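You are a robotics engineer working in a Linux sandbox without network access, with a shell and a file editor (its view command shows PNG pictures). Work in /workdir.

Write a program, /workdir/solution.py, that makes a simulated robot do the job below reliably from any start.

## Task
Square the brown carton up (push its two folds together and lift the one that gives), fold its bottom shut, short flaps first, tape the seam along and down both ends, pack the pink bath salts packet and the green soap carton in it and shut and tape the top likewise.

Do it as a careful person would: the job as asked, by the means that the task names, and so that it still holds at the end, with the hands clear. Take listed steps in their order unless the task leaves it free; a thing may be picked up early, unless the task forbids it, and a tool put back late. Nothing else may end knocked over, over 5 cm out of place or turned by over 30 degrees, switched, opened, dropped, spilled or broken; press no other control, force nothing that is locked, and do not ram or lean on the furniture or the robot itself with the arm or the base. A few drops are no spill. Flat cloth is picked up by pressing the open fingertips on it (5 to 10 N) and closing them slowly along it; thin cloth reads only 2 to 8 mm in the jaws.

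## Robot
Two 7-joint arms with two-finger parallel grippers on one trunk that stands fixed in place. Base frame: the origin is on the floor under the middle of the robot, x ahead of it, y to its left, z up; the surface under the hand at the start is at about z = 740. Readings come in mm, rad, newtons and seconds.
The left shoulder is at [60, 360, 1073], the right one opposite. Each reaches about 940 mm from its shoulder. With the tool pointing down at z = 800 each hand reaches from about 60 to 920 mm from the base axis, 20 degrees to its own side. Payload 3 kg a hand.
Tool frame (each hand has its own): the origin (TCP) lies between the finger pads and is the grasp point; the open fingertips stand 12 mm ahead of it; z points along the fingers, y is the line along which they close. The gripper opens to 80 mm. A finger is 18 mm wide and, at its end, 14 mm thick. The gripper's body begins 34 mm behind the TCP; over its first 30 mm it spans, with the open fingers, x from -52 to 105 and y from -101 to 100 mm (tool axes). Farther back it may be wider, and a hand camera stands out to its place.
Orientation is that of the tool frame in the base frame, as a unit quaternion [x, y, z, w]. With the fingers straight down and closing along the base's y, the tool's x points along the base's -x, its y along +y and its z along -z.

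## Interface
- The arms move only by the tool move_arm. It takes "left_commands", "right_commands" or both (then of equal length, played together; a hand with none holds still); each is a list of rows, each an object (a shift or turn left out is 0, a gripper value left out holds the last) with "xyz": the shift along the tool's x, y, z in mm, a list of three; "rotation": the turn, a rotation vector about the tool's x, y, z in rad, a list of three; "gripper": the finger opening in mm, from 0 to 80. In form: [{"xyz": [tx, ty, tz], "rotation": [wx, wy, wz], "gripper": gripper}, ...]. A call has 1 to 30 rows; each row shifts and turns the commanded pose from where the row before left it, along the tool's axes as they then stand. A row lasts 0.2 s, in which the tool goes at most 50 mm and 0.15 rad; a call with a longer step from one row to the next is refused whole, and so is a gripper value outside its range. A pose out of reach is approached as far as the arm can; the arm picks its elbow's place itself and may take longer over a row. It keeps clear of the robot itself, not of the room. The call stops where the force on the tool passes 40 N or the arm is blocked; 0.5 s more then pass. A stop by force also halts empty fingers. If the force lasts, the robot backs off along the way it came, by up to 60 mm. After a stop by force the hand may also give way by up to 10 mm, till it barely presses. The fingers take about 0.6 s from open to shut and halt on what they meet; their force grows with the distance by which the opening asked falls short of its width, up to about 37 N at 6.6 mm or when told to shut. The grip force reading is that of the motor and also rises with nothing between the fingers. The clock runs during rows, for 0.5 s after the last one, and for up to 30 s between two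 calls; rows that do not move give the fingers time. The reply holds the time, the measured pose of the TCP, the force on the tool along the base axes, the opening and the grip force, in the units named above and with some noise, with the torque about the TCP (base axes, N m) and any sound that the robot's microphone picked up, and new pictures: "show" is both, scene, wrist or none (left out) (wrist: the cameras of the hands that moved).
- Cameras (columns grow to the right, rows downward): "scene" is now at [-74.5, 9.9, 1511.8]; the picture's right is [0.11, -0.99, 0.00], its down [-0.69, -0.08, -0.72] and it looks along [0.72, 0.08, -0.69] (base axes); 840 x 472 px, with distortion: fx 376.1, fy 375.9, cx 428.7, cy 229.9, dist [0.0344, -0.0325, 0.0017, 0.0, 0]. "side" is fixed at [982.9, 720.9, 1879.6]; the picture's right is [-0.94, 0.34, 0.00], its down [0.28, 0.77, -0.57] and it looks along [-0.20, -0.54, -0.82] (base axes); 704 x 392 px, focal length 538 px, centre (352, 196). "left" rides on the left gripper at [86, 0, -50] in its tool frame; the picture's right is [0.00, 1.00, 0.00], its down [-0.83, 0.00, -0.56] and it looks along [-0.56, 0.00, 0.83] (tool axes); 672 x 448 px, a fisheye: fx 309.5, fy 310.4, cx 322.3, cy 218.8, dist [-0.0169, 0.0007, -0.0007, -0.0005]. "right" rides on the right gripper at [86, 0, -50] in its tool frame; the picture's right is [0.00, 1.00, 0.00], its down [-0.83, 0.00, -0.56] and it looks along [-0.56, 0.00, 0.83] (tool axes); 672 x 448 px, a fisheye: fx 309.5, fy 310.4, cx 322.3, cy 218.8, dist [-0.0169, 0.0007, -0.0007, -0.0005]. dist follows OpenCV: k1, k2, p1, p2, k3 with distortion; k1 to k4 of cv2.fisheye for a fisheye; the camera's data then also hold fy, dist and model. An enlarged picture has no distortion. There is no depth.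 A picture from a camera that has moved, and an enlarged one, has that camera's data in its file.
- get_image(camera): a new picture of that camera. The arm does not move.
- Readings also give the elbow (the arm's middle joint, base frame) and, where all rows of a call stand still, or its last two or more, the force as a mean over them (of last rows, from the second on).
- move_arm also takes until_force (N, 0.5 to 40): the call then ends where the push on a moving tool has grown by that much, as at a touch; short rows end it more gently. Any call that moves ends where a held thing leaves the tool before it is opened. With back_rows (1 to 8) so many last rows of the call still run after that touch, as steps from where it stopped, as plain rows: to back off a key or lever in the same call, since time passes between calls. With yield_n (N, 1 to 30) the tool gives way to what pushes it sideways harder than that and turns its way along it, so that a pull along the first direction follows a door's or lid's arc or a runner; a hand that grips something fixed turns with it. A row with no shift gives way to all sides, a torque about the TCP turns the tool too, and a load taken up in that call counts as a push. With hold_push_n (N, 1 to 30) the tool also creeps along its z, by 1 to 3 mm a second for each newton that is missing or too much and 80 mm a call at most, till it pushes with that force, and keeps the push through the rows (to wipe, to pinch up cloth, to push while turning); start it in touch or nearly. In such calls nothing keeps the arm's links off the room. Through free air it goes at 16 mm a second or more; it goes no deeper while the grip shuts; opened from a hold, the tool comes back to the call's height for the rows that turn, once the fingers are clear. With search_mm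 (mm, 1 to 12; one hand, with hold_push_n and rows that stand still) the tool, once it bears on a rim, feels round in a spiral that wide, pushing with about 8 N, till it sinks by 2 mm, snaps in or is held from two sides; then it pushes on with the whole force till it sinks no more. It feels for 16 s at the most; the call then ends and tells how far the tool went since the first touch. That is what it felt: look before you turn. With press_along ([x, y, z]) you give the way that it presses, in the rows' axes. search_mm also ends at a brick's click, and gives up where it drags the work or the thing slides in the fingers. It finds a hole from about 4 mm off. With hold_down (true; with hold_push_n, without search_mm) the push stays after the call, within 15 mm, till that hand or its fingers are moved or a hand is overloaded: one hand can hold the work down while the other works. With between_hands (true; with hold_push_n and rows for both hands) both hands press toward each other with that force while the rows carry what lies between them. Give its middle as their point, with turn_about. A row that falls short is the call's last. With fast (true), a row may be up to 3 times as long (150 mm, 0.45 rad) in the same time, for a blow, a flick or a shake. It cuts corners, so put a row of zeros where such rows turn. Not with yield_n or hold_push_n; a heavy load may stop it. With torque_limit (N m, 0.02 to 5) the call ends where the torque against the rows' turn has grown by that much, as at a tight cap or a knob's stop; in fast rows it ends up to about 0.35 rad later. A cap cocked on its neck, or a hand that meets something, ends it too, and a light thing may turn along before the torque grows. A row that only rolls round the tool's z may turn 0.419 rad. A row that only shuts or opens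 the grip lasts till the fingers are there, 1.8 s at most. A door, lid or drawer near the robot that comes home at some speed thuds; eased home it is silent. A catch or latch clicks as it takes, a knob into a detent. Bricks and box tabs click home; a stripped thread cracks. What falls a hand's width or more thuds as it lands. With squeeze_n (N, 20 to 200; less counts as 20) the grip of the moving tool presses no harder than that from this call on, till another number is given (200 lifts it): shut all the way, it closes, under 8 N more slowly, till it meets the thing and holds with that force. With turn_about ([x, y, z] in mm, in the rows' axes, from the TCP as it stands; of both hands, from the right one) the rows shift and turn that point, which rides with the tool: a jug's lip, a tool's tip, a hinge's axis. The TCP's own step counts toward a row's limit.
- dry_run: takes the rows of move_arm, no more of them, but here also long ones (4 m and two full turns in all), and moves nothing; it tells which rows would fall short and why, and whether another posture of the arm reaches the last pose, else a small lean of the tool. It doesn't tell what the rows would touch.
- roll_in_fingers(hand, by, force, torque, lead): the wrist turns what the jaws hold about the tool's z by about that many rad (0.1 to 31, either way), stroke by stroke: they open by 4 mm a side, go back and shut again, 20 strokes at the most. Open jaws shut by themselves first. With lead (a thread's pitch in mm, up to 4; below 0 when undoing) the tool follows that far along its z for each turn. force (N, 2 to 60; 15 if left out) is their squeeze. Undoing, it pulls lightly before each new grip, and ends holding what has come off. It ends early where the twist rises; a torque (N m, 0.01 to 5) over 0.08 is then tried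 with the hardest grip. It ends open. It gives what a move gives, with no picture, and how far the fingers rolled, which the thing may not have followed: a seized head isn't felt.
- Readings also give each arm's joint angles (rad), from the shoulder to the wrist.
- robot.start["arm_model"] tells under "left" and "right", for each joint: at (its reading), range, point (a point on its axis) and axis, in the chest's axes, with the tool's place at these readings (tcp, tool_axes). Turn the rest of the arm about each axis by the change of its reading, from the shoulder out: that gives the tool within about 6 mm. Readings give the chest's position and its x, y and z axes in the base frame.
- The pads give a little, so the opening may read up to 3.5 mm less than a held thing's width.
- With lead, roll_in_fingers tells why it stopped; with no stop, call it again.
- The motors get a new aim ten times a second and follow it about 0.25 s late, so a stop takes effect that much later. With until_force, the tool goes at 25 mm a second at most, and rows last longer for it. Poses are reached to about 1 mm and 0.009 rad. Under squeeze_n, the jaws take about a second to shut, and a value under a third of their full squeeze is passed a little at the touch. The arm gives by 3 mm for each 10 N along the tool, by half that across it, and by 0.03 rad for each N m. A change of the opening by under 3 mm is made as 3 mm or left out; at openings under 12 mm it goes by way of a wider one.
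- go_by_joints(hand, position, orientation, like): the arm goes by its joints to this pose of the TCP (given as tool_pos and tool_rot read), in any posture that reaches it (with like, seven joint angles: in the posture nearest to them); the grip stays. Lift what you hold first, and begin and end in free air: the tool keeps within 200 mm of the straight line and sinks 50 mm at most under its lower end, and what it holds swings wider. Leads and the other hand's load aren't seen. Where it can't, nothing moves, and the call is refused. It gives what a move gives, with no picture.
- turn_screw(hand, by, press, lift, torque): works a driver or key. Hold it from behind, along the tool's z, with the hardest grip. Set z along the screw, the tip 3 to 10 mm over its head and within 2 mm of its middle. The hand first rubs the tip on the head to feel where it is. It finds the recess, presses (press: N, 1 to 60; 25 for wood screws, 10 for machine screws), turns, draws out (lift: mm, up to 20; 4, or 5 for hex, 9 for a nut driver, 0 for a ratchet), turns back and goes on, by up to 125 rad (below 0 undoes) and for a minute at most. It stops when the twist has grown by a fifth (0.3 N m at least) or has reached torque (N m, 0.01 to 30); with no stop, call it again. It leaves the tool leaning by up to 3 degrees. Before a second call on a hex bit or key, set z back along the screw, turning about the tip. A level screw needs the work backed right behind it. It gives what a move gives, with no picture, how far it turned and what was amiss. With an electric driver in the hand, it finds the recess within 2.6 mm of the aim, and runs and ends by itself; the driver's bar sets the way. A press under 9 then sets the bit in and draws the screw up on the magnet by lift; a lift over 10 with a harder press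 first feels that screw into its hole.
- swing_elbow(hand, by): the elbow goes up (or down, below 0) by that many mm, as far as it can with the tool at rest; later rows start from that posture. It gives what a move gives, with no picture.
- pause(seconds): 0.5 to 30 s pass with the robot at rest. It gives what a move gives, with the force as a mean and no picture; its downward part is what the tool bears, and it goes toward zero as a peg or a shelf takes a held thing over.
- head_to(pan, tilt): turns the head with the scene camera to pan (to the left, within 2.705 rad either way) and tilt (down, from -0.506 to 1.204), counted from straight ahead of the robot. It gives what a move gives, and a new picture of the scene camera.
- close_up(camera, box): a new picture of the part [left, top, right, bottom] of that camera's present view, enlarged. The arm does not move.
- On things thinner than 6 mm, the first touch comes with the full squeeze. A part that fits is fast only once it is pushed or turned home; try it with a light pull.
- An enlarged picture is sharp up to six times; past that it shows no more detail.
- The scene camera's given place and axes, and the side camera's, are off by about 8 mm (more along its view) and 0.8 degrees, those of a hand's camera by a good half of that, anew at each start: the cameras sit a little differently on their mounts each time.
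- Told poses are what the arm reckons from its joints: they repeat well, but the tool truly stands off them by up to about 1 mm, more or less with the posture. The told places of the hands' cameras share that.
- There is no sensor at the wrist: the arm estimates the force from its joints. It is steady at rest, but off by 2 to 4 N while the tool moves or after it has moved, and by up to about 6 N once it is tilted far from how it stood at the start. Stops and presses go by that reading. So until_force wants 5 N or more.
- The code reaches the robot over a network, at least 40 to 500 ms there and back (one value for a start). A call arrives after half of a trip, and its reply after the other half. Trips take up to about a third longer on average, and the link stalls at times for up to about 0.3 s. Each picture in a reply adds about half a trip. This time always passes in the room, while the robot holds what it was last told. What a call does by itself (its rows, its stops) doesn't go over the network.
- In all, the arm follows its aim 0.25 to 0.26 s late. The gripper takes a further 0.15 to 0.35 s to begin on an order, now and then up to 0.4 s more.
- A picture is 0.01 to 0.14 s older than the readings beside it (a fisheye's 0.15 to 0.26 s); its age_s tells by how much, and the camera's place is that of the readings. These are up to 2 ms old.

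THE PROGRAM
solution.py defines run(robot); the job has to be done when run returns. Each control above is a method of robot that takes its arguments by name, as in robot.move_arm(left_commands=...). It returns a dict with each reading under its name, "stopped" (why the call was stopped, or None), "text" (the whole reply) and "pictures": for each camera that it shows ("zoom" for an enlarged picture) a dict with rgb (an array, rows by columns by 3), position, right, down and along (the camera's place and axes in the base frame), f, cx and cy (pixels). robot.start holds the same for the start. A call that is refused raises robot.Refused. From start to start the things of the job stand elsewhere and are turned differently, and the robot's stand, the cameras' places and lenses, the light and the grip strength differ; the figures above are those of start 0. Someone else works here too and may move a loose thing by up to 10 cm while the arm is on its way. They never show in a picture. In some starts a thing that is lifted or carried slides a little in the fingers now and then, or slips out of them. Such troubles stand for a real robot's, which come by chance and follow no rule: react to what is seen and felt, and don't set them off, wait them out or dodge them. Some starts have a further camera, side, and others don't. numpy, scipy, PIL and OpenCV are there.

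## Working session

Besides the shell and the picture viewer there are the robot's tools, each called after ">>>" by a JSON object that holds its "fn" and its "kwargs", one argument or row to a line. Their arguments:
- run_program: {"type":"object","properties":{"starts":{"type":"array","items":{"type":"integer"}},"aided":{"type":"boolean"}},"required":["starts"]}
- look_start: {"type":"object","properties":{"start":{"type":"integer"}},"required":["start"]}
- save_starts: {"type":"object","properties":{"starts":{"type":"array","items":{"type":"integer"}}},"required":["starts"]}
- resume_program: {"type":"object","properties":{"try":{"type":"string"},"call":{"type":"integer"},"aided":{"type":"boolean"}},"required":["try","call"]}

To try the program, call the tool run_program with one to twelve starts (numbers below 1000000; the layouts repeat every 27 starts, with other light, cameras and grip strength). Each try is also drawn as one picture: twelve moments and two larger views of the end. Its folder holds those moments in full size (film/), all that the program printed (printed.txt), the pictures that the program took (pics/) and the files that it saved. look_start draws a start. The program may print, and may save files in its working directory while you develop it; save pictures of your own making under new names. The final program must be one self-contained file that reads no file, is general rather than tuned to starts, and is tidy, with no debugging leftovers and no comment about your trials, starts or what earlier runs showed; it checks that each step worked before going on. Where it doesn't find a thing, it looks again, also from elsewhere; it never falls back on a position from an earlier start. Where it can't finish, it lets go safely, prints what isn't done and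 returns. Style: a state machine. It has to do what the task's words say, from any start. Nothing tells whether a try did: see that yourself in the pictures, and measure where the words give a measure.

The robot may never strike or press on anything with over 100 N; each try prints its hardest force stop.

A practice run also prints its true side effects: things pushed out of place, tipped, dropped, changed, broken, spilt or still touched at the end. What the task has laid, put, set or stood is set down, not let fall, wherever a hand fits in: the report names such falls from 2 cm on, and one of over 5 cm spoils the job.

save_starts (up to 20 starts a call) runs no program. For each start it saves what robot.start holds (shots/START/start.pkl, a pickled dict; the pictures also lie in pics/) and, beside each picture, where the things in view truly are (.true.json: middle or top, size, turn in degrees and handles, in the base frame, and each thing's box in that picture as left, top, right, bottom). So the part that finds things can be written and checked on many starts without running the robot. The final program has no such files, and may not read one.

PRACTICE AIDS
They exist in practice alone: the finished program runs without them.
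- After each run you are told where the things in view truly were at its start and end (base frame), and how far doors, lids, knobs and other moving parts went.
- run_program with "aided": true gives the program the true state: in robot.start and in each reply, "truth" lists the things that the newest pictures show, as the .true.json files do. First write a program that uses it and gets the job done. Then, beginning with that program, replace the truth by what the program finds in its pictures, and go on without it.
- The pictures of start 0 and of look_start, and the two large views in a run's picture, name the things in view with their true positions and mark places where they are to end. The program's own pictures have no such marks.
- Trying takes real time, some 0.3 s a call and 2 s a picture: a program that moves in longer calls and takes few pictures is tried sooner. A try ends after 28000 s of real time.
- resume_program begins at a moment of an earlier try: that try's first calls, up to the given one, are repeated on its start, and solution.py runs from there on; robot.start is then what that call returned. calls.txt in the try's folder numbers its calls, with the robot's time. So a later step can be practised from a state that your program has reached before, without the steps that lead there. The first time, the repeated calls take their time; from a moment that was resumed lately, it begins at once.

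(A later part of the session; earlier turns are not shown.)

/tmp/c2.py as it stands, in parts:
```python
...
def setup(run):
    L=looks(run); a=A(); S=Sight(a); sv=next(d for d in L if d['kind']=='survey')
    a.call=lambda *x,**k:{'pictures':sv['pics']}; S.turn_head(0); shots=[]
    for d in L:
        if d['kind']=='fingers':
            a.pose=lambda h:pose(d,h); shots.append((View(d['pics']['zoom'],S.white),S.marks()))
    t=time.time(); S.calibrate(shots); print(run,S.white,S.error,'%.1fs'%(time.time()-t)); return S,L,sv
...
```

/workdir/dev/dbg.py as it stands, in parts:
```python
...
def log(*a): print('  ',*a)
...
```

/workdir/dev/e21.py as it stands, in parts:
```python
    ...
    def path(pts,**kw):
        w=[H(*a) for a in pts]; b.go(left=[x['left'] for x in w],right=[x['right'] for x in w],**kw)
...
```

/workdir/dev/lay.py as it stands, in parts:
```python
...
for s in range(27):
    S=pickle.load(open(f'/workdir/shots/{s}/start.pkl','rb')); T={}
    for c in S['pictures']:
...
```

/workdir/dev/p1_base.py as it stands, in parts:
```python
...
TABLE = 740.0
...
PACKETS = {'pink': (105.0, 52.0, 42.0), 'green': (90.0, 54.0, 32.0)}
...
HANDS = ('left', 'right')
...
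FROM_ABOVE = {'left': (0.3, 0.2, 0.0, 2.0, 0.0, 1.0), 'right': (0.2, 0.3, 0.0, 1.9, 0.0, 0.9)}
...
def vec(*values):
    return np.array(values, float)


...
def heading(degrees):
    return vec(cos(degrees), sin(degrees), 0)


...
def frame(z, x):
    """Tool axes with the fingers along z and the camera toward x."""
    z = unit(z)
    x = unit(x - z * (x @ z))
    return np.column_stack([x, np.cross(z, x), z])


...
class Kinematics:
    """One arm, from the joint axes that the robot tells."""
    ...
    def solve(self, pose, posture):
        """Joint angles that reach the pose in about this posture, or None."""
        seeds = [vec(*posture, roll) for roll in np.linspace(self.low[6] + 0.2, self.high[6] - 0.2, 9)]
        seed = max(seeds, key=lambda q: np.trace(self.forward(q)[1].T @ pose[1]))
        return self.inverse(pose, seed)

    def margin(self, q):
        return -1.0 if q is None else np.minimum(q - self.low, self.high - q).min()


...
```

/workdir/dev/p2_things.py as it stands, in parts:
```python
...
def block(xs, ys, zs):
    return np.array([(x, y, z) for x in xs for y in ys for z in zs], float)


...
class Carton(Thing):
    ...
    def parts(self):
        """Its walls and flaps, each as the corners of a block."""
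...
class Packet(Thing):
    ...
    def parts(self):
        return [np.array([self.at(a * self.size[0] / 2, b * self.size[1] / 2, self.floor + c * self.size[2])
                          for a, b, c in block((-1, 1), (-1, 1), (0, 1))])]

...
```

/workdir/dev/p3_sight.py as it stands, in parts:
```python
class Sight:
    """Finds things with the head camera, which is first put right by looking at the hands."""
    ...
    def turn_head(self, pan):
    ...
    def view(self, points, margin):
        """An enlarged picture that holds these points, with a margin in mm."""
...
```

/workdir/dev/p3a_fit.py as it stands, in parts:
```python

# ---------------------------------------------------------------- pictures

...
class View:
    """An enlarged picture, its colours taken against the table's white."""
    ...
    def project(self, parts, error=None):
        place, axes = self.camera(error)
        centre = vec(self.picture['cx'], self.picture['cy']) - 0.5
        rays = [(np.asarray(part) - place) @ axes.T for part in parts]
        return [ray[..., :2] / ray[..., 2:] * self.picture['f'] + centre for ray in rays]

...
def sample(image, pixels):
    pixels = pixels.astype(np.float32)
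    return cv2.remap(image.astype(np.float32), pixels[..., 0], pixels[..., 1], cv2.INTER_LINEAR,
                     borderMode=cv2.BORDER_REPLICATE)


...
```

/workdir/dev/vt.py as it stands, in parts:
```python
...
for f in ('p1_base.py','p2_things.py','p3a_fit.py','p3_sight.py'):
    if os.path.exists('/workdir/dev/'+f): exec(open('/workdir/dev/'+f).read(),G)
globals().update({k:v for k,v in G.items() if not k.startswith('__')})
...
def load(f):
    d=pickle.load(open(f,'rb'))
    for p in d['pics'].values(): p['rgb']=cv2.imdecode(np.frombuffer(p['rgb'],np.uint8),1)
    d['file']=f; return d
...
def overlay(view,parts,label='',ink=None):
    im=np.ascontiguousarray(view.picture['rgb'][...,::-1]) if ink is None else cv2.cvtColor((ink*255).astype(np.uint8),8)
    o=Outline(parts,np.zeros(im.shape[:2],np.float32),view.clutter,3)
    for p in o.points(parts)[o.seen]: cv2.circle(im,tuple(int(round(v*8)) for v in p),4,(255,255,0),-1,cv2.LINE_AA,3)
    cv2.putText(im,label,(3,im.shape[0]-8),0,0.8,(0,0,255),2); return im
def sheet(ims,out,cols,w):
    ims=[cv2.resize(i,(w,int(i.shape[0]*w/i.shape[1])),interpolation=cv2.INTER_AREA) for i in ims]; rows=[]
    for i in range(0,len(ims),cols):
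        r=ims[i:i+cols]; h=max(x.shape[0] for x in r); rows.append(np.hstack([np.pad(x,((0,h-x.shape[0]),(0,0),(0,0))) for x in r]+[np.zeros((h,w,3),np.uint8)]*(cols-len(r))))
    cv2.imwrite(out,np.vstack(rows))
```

View /tmp/m.png

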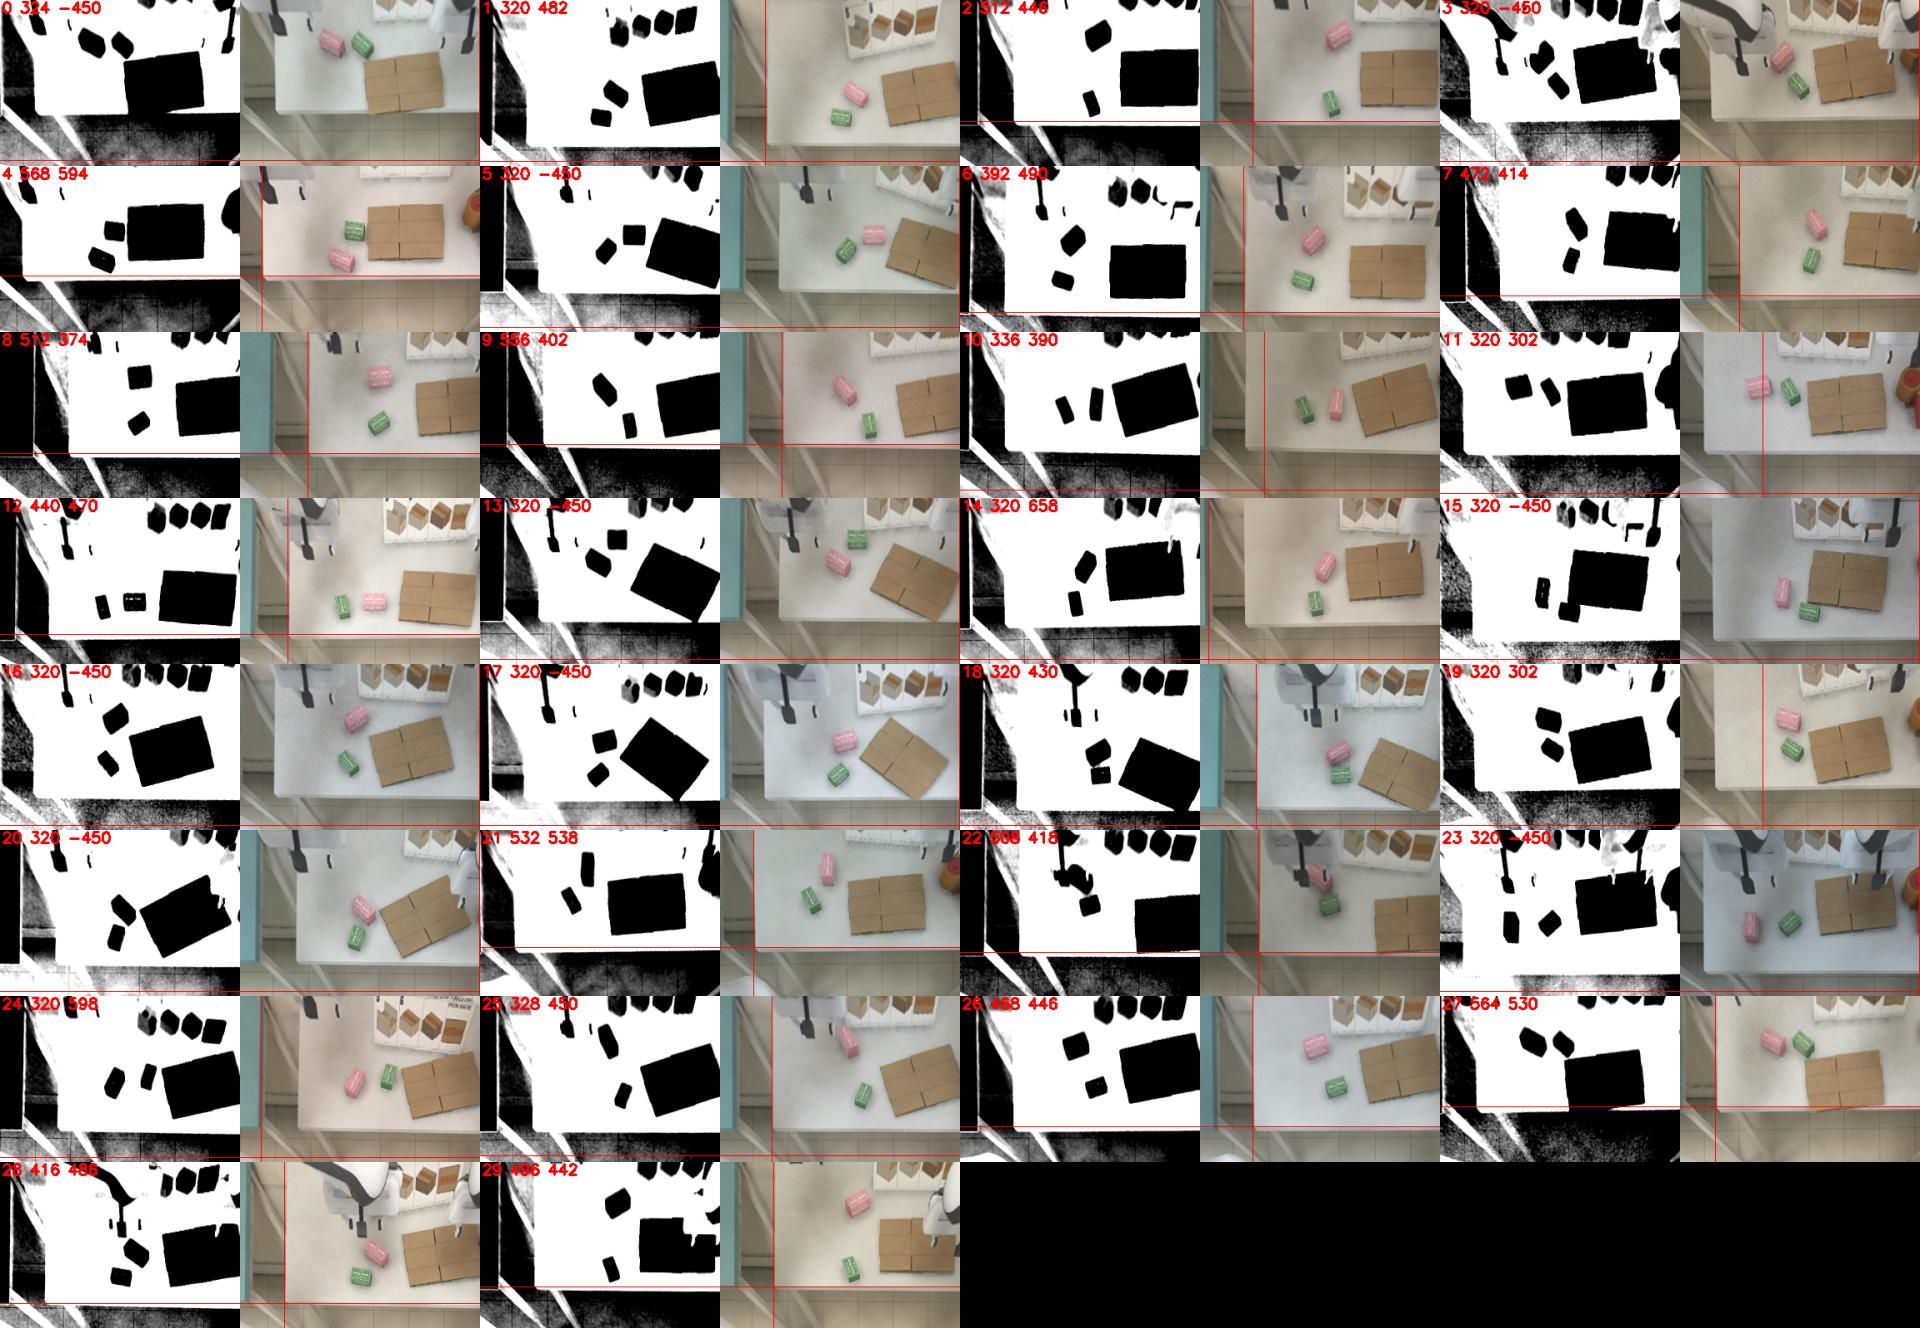

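```bash
cd /workdir/dev; cat > /tmp/a.py <<'E'
import sys; sys.path.insert(0,'/workdir/dev')
from vt import *
ims=[]
def edge(view,lines):
    blue=np.log(sample(view.colour[...,2],view.project([lines])[0])+0.03)
    steps=np.clip(blue[:,6:]-blue[:,:-6],-0.2,0.2).mean(axis=0)
    steps=np.convolve(steps,np.ones(3)/3,'same'); i=np.argmax(steps)
    return lines[:,3+i].mean(axis=0),steps[i],np.max(np.r_[steps[:max(0,i-8)],steps[i+9:]])
for s in range(30):
    S=pickle.load(open(f'/workdir/shots/{s}/start.pkl','rb')); p=dict(S['pictures']['scene'])
    K=np.array([[p['f'],0,p['cx']],[0,p['fy'],p['cy']],[0,0,1]]); K2=K.copy(); K2[1,1]=p['f']
    p['rgb']=cv2.undistort(p['rgb'],K,np.array(p['dist']),None,K2)
    class A: pass
    a=A(); a.call=lambda *x,**k:{'pictures':{'scene':p}}; si=Sight(a); si.turn_head(0); v=View(p,si.white)
    e,s1,s2=edge(v,np.array([[(x,y,TABLE) for x in range(320,660,3)] for y in range(-250,330,10)])); near=e[0]+20
    e,s3,s4=edge(v,np.array([[(x,y,TABLE) for y in range(700,300,-3)] for x in np.arange(near+10,near+250,10)])); left=e[1]
    print(s,near,left,'%.2f/%.2f %.2f/%.2f'%(s1,s2,s3,s4),end=' | ')
    xs,ys=np.arange(300,1100,4),np.arange(-450,700,4)
    px=v.project([block(xs,ys,(TABLE,)).reshape(len(xs),len(ys),3)])[0]
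    im=sample(p['rgb'],px).astype(np.uint8)[...,::-1].copy()
    im[int(near-300)//4,::3]=(0,0,255); im[::3,int(left+450)//4]=(0,0,255); im=np.ascontiguousarray(im[::-1,::-1]); ims.append(im)
sheet(ims,'/tmp/m.png',6,288)
E
python3 /tmp/a.py
```

```text
0 577.0 538.0 0.13/0.02 0.20/0.01 | 1 409.0 478.0 0.20/0.09 0.20/0.03 | 2 511.0 445.0 0.20/0.09 0.20/0.05 | 3 535.0 556.0 0.20/0.09 0.20/0.02 | 4 568.0 595.0 0.20/0.07 0.20/0.02 | 5 514.0 418.0 0.20/0.02 0.20/0.08 | 6 397.0 487.0 0.20/0.03 0.20/0.04 | 7 478.0 412.0 0.20/0.03 0.20/0.05 | 8 523.0 370.0 0.20/0.03 0.20/0.09 | 9 565.0 394.0 0.20/0.02 0.20/0.09 | 10 541.0 487.0 0.20/0.02 0.20/0.04 | 11 523.0 592.0 0.20/0.15 0.20/0.02 | 12 436.0 469.0 0.20/0.09 0.20/0.03 | 13 526.0 418.0 0.20/0.03 0.20/0.06 | 14 499.0 490.0 0.20/0.04 0.20/0.02 | 15 427.0 547.0 0.20/0.08 0.20/0.04 | 16 469.0 541.0 0.20/0.03 0.20/0.03 | 17 460.0 493.0 0.19/0.04 0.20/0.03 | 18 418.0 430.0 0.20/0.02 0.20/0.04 | 19 511.0 538.0 0.20/0.02 0.20/0.02 | 20 472.0 433.0 0.20/0.03 0.20/0.03 | 21 532.0 538.0 0.20/0.10 0.20/0.03 | 22 508.0 418.0 0.20/0.09 0.20/0.04 | 23 421.0 592.0 0.20/0.10 0.20/0.10 | 24 466.0 424.0 0.20/0.02 0.20/0.04 | 25 460.0 451.0 0.20/0.10 0.20/0.03 | 26 466.0 448.0 0.20/0.08 0.20/0.08 | 27 571.0 529.0 0.14/0.02 0.20/0.02 | 28 424.0 487.0 0.20/0.01 0.20/0.04 | 29 499.0 439.0 0.20/0.05 0.20/0.06 | 
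```

View /tmp/m.png

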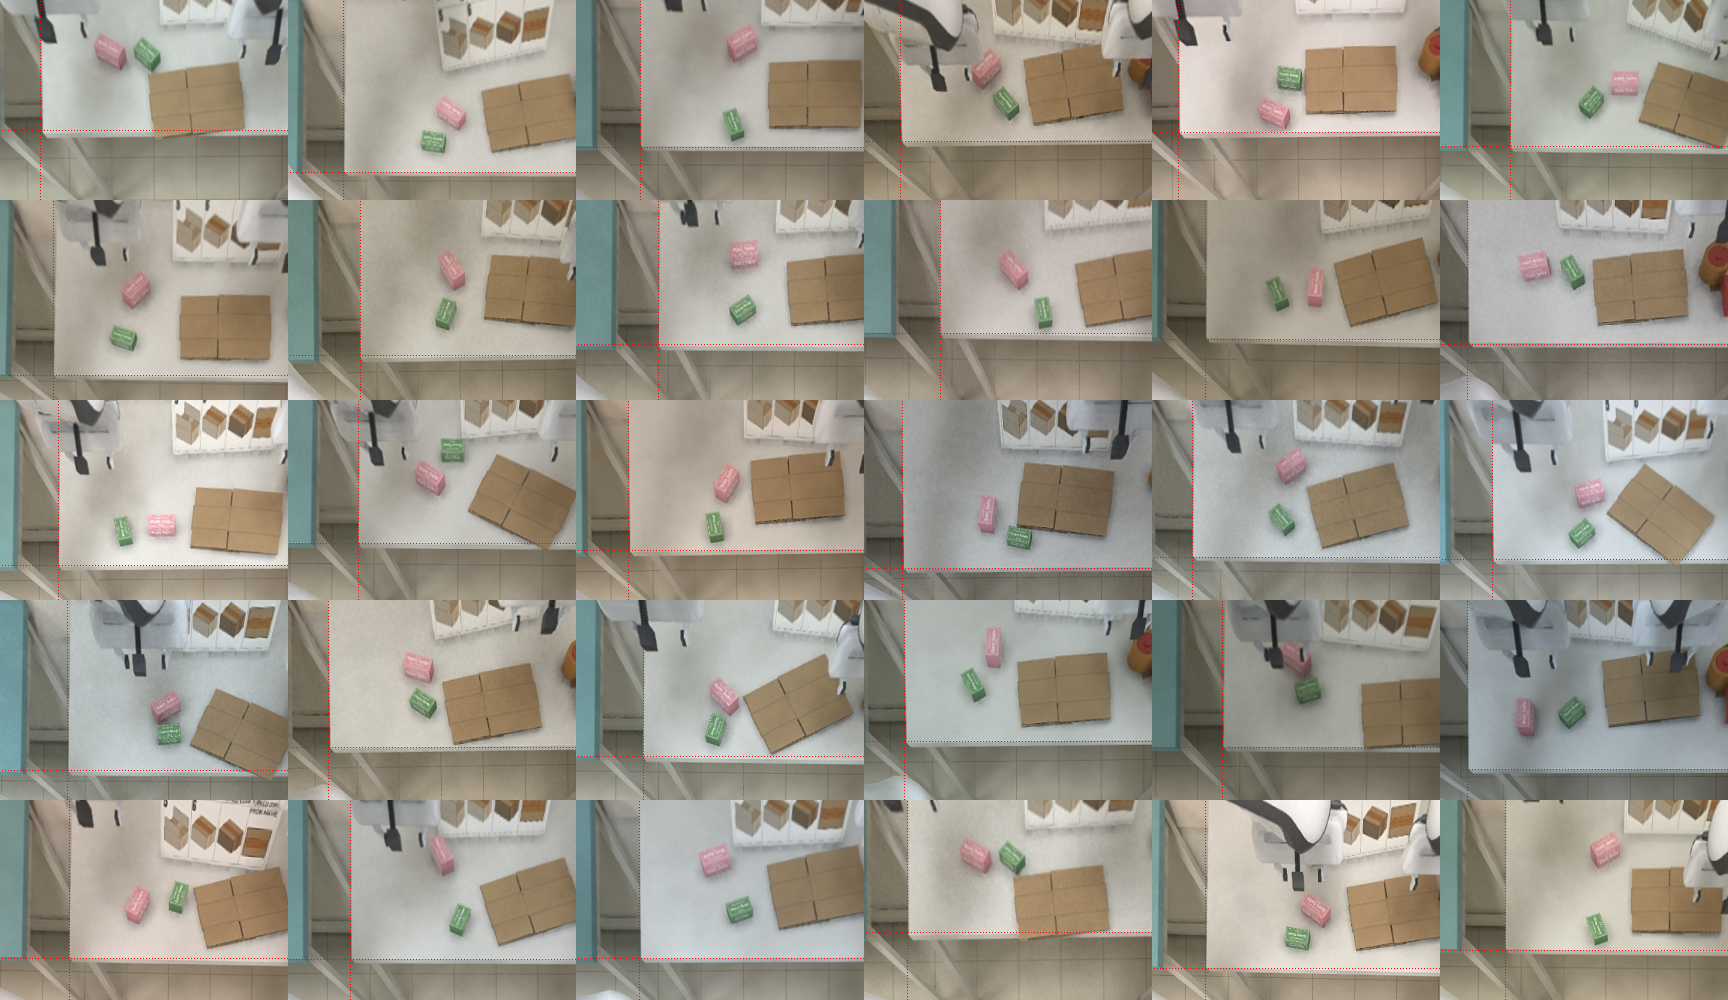

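```bash
cd /workdir/dev; cat > /tmp/a.py <<'E'
import sys; sys.path.insert(0,'/workdir/dev'); sys.path.insert(0,'/tmp')
from c2 import *
ims=[]
for run in ('044_start1','044_start8'):
  S,L,sv=setup(run); T=pickle.load(open(sorted(glob.glob(f'/workdir/runs/{run}/state_*.pkl'))[1],'rb'))['truth']
  for d in L:
    if d['kind']=='green':
        v=View(d['pics']['zoom'],S.white,S.error); t=T['green soap carton']; print(t); p=Packet(*t['centre'][:2],t['yaw'],PACKETS['green'])
        ink=cv2.morphologyEx(v.ink('green'),cv2.MORPH_CLOSE,np.ones((7,7)))
        ims+=[overlay(v,v.project(p.parts()))[100:400,220:620],overlay(v,v.project(p.parts()),ink=ink)[100:400,220:620]]
sheet(ims[:4],'/tmp/m.png',4,480)
import collections
c=collections.Counter()
for s in range(30):
    for f in glob.glob(f'/workdir/shots/{s}/pics/*scene.true.json'):
        j=json.load(open(f))
        for t in (j if isinstance(j,list) else j.get('things',j.get('truth'))):
            if t['name'][:4] in('gree','pink'): c[(t['name'][:4],tuple(t['size']),t['centre'][2])]+=1
print(c)
E
python3 /tmp/a.py
```

```text
044_start1 [202. 199. 189.] [ 0.78  5.24 -4.1   0.42 -0.18 -0.14] 0.1s
{'name': 'green soap carton', 'centre': [518.0, 118.0, 756.0], 'size': [90.0, 54.0, 32.0], 'yaw': 81.0, 'tilt': 0, 'foot_top_z': [740.0, 772.0], 'n': 7}
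044_start8 [202. 201. 194.] [-2.2   4.51 -3.25  0.05 -0.45 -0.24] 0.1s
{'name': 'green soap carton', 'centre': [637.0, 42.0, 756.0], 'size': [90.0, 54.0, 32.0], 'yaw': -55.0, 'tilt': 0, 'foot_top_z': [740.0, 772.0], 'n': 7}
Counter({('pink', (105.0, 52.0, 42.0), 761.0): 30, ('gree', (90.0, 54.0, 32.0), 756.0): 30})
```

View /tmp/m.png

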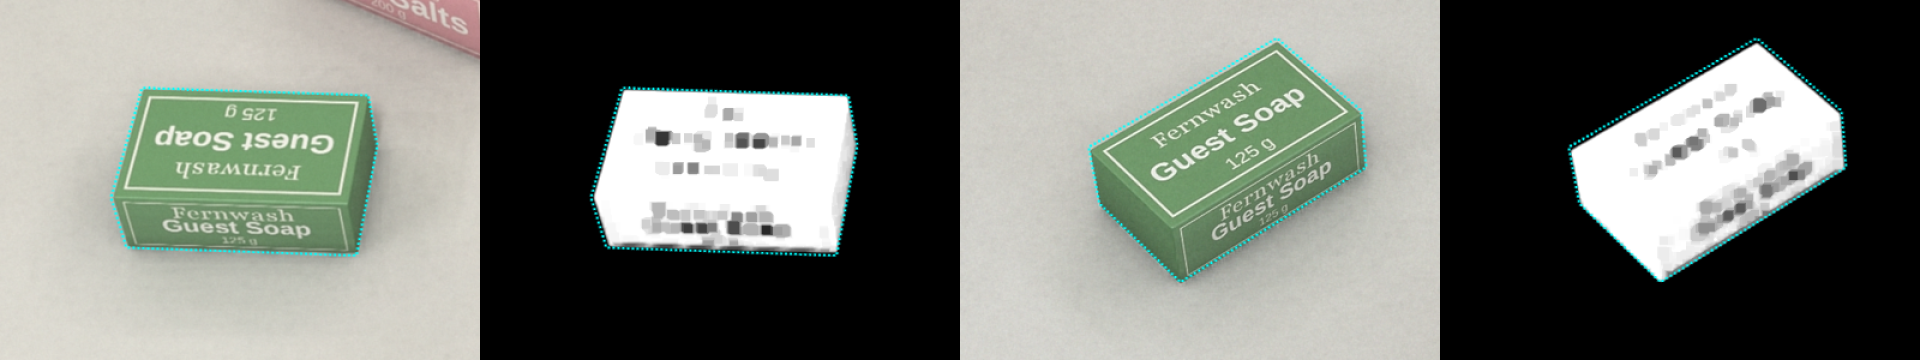

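```bash
cd /workdir/dev; cat > /tmp/a.py <<'E'
import sys; sys.path.insert(0,'/workdir/dev')
from vt import *
S=pickle.load(open('/workdir/shots/0/start.pkl','rb'))
K={h:Kinematics(S['arm_model'][h],np.array(S['chest position']),np.eye(3)) for h in HANDS}
print(K['right'].low,K['right'].high)
for P in ((780,-150,925),(780,-110,1000),(700,-160,925),(620,-500,766),(720,-400,766),(600,-300,766)):
    print(P,*['%d:%.2f'%(h,K['right'].margin(K['right'].solve((vec(*P),frame(-Z,heading(h))),FROM_ABOVE['right']))) for h in range(-80,101,20)])
import collections
for s in range(27):
    for f in sorted(glob.glob(f'/workdir/shots/{s}/pics/*.true.json')):
        j=json.load(open(f)); t=[t for t in (j if isinstance(j,list) else j.get('things',j.get('truth'))) if t['name']=='red tape gun']
        if t: print(s,t[0]['centre'][:2],t[0]['yaw'],end='; '); break
E
python3 /tmp/a.py
```

```text
[-2.86 -1.73 -2.86  0.1  -2.86 -0.58 -3.65] [2.86 1.73 2.86 3.04 2.86 3.12 2.08]
(780, -150, 925) -80:0.93 -60:0.93 -40:0.93 -20:0.93 0:0.82 20:0.48 40:0.20 60:0.02 80:0.14 100:0.43
(780, -110, 1000) -80:0.94 -60:0.94 -40:0.94 -20:0.94 0:0.87 20:0.52 40:0.23 60:-1.00 80:0.06 100:0.37
(700, -160, 925) -80:1.20 -60:1.20 -40:1.20 -20:1.17 0:0.84 20:0.51 40:0.23 60:0.03 80:0.12 100:0.41
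(620, -500, 766) -80:0.95 -60:0.96 -40:0.91 -20:0.57 0:0.37 20:0.34 40:0.18 60:0.47 80:0.72 100:0.96
(720, -400, 766) -80:0.94 -60:0.94 -40:0.94 -20:0.77 0:0.49 20:0.32 40:0.21 60:0.32 80:0.52 100:0.80
(600, -300, 766) -80:0.83 -60:0.83 -40:0.83 -20:0.83 0:0.67 20:0.42 40:0.34 60:0.33 80:0.42 100:0.63
1 [671.0, -532.0] 36.0; 2 [744.0, -586.0] 10.0; 3 [736.0, -423.0] 6.0; 4 [794.0, -436.0] 10.0; 7 [687.0, -602.0] 31.0; 8 [767.0, -630.0] 26.0; 10 [798.0, -484.0] -1.0; 11 [747.0, -393.0] 8.0; 12 [775.0, -534.0] 16.0; 16 [753.0, -522.0] -6.0; 18 [624.0, -537.0] 14.0; 20 [645.0, -495.0] 14.0; 21 [789.0, -429.0] 20.0; 23 [722.0, -407.0] 1.0; 24 [736.0, -569.0] 25.0; 25 [741.0, -604.0] -17.0; 26 [707.0, -585.0] 6.0; 
```

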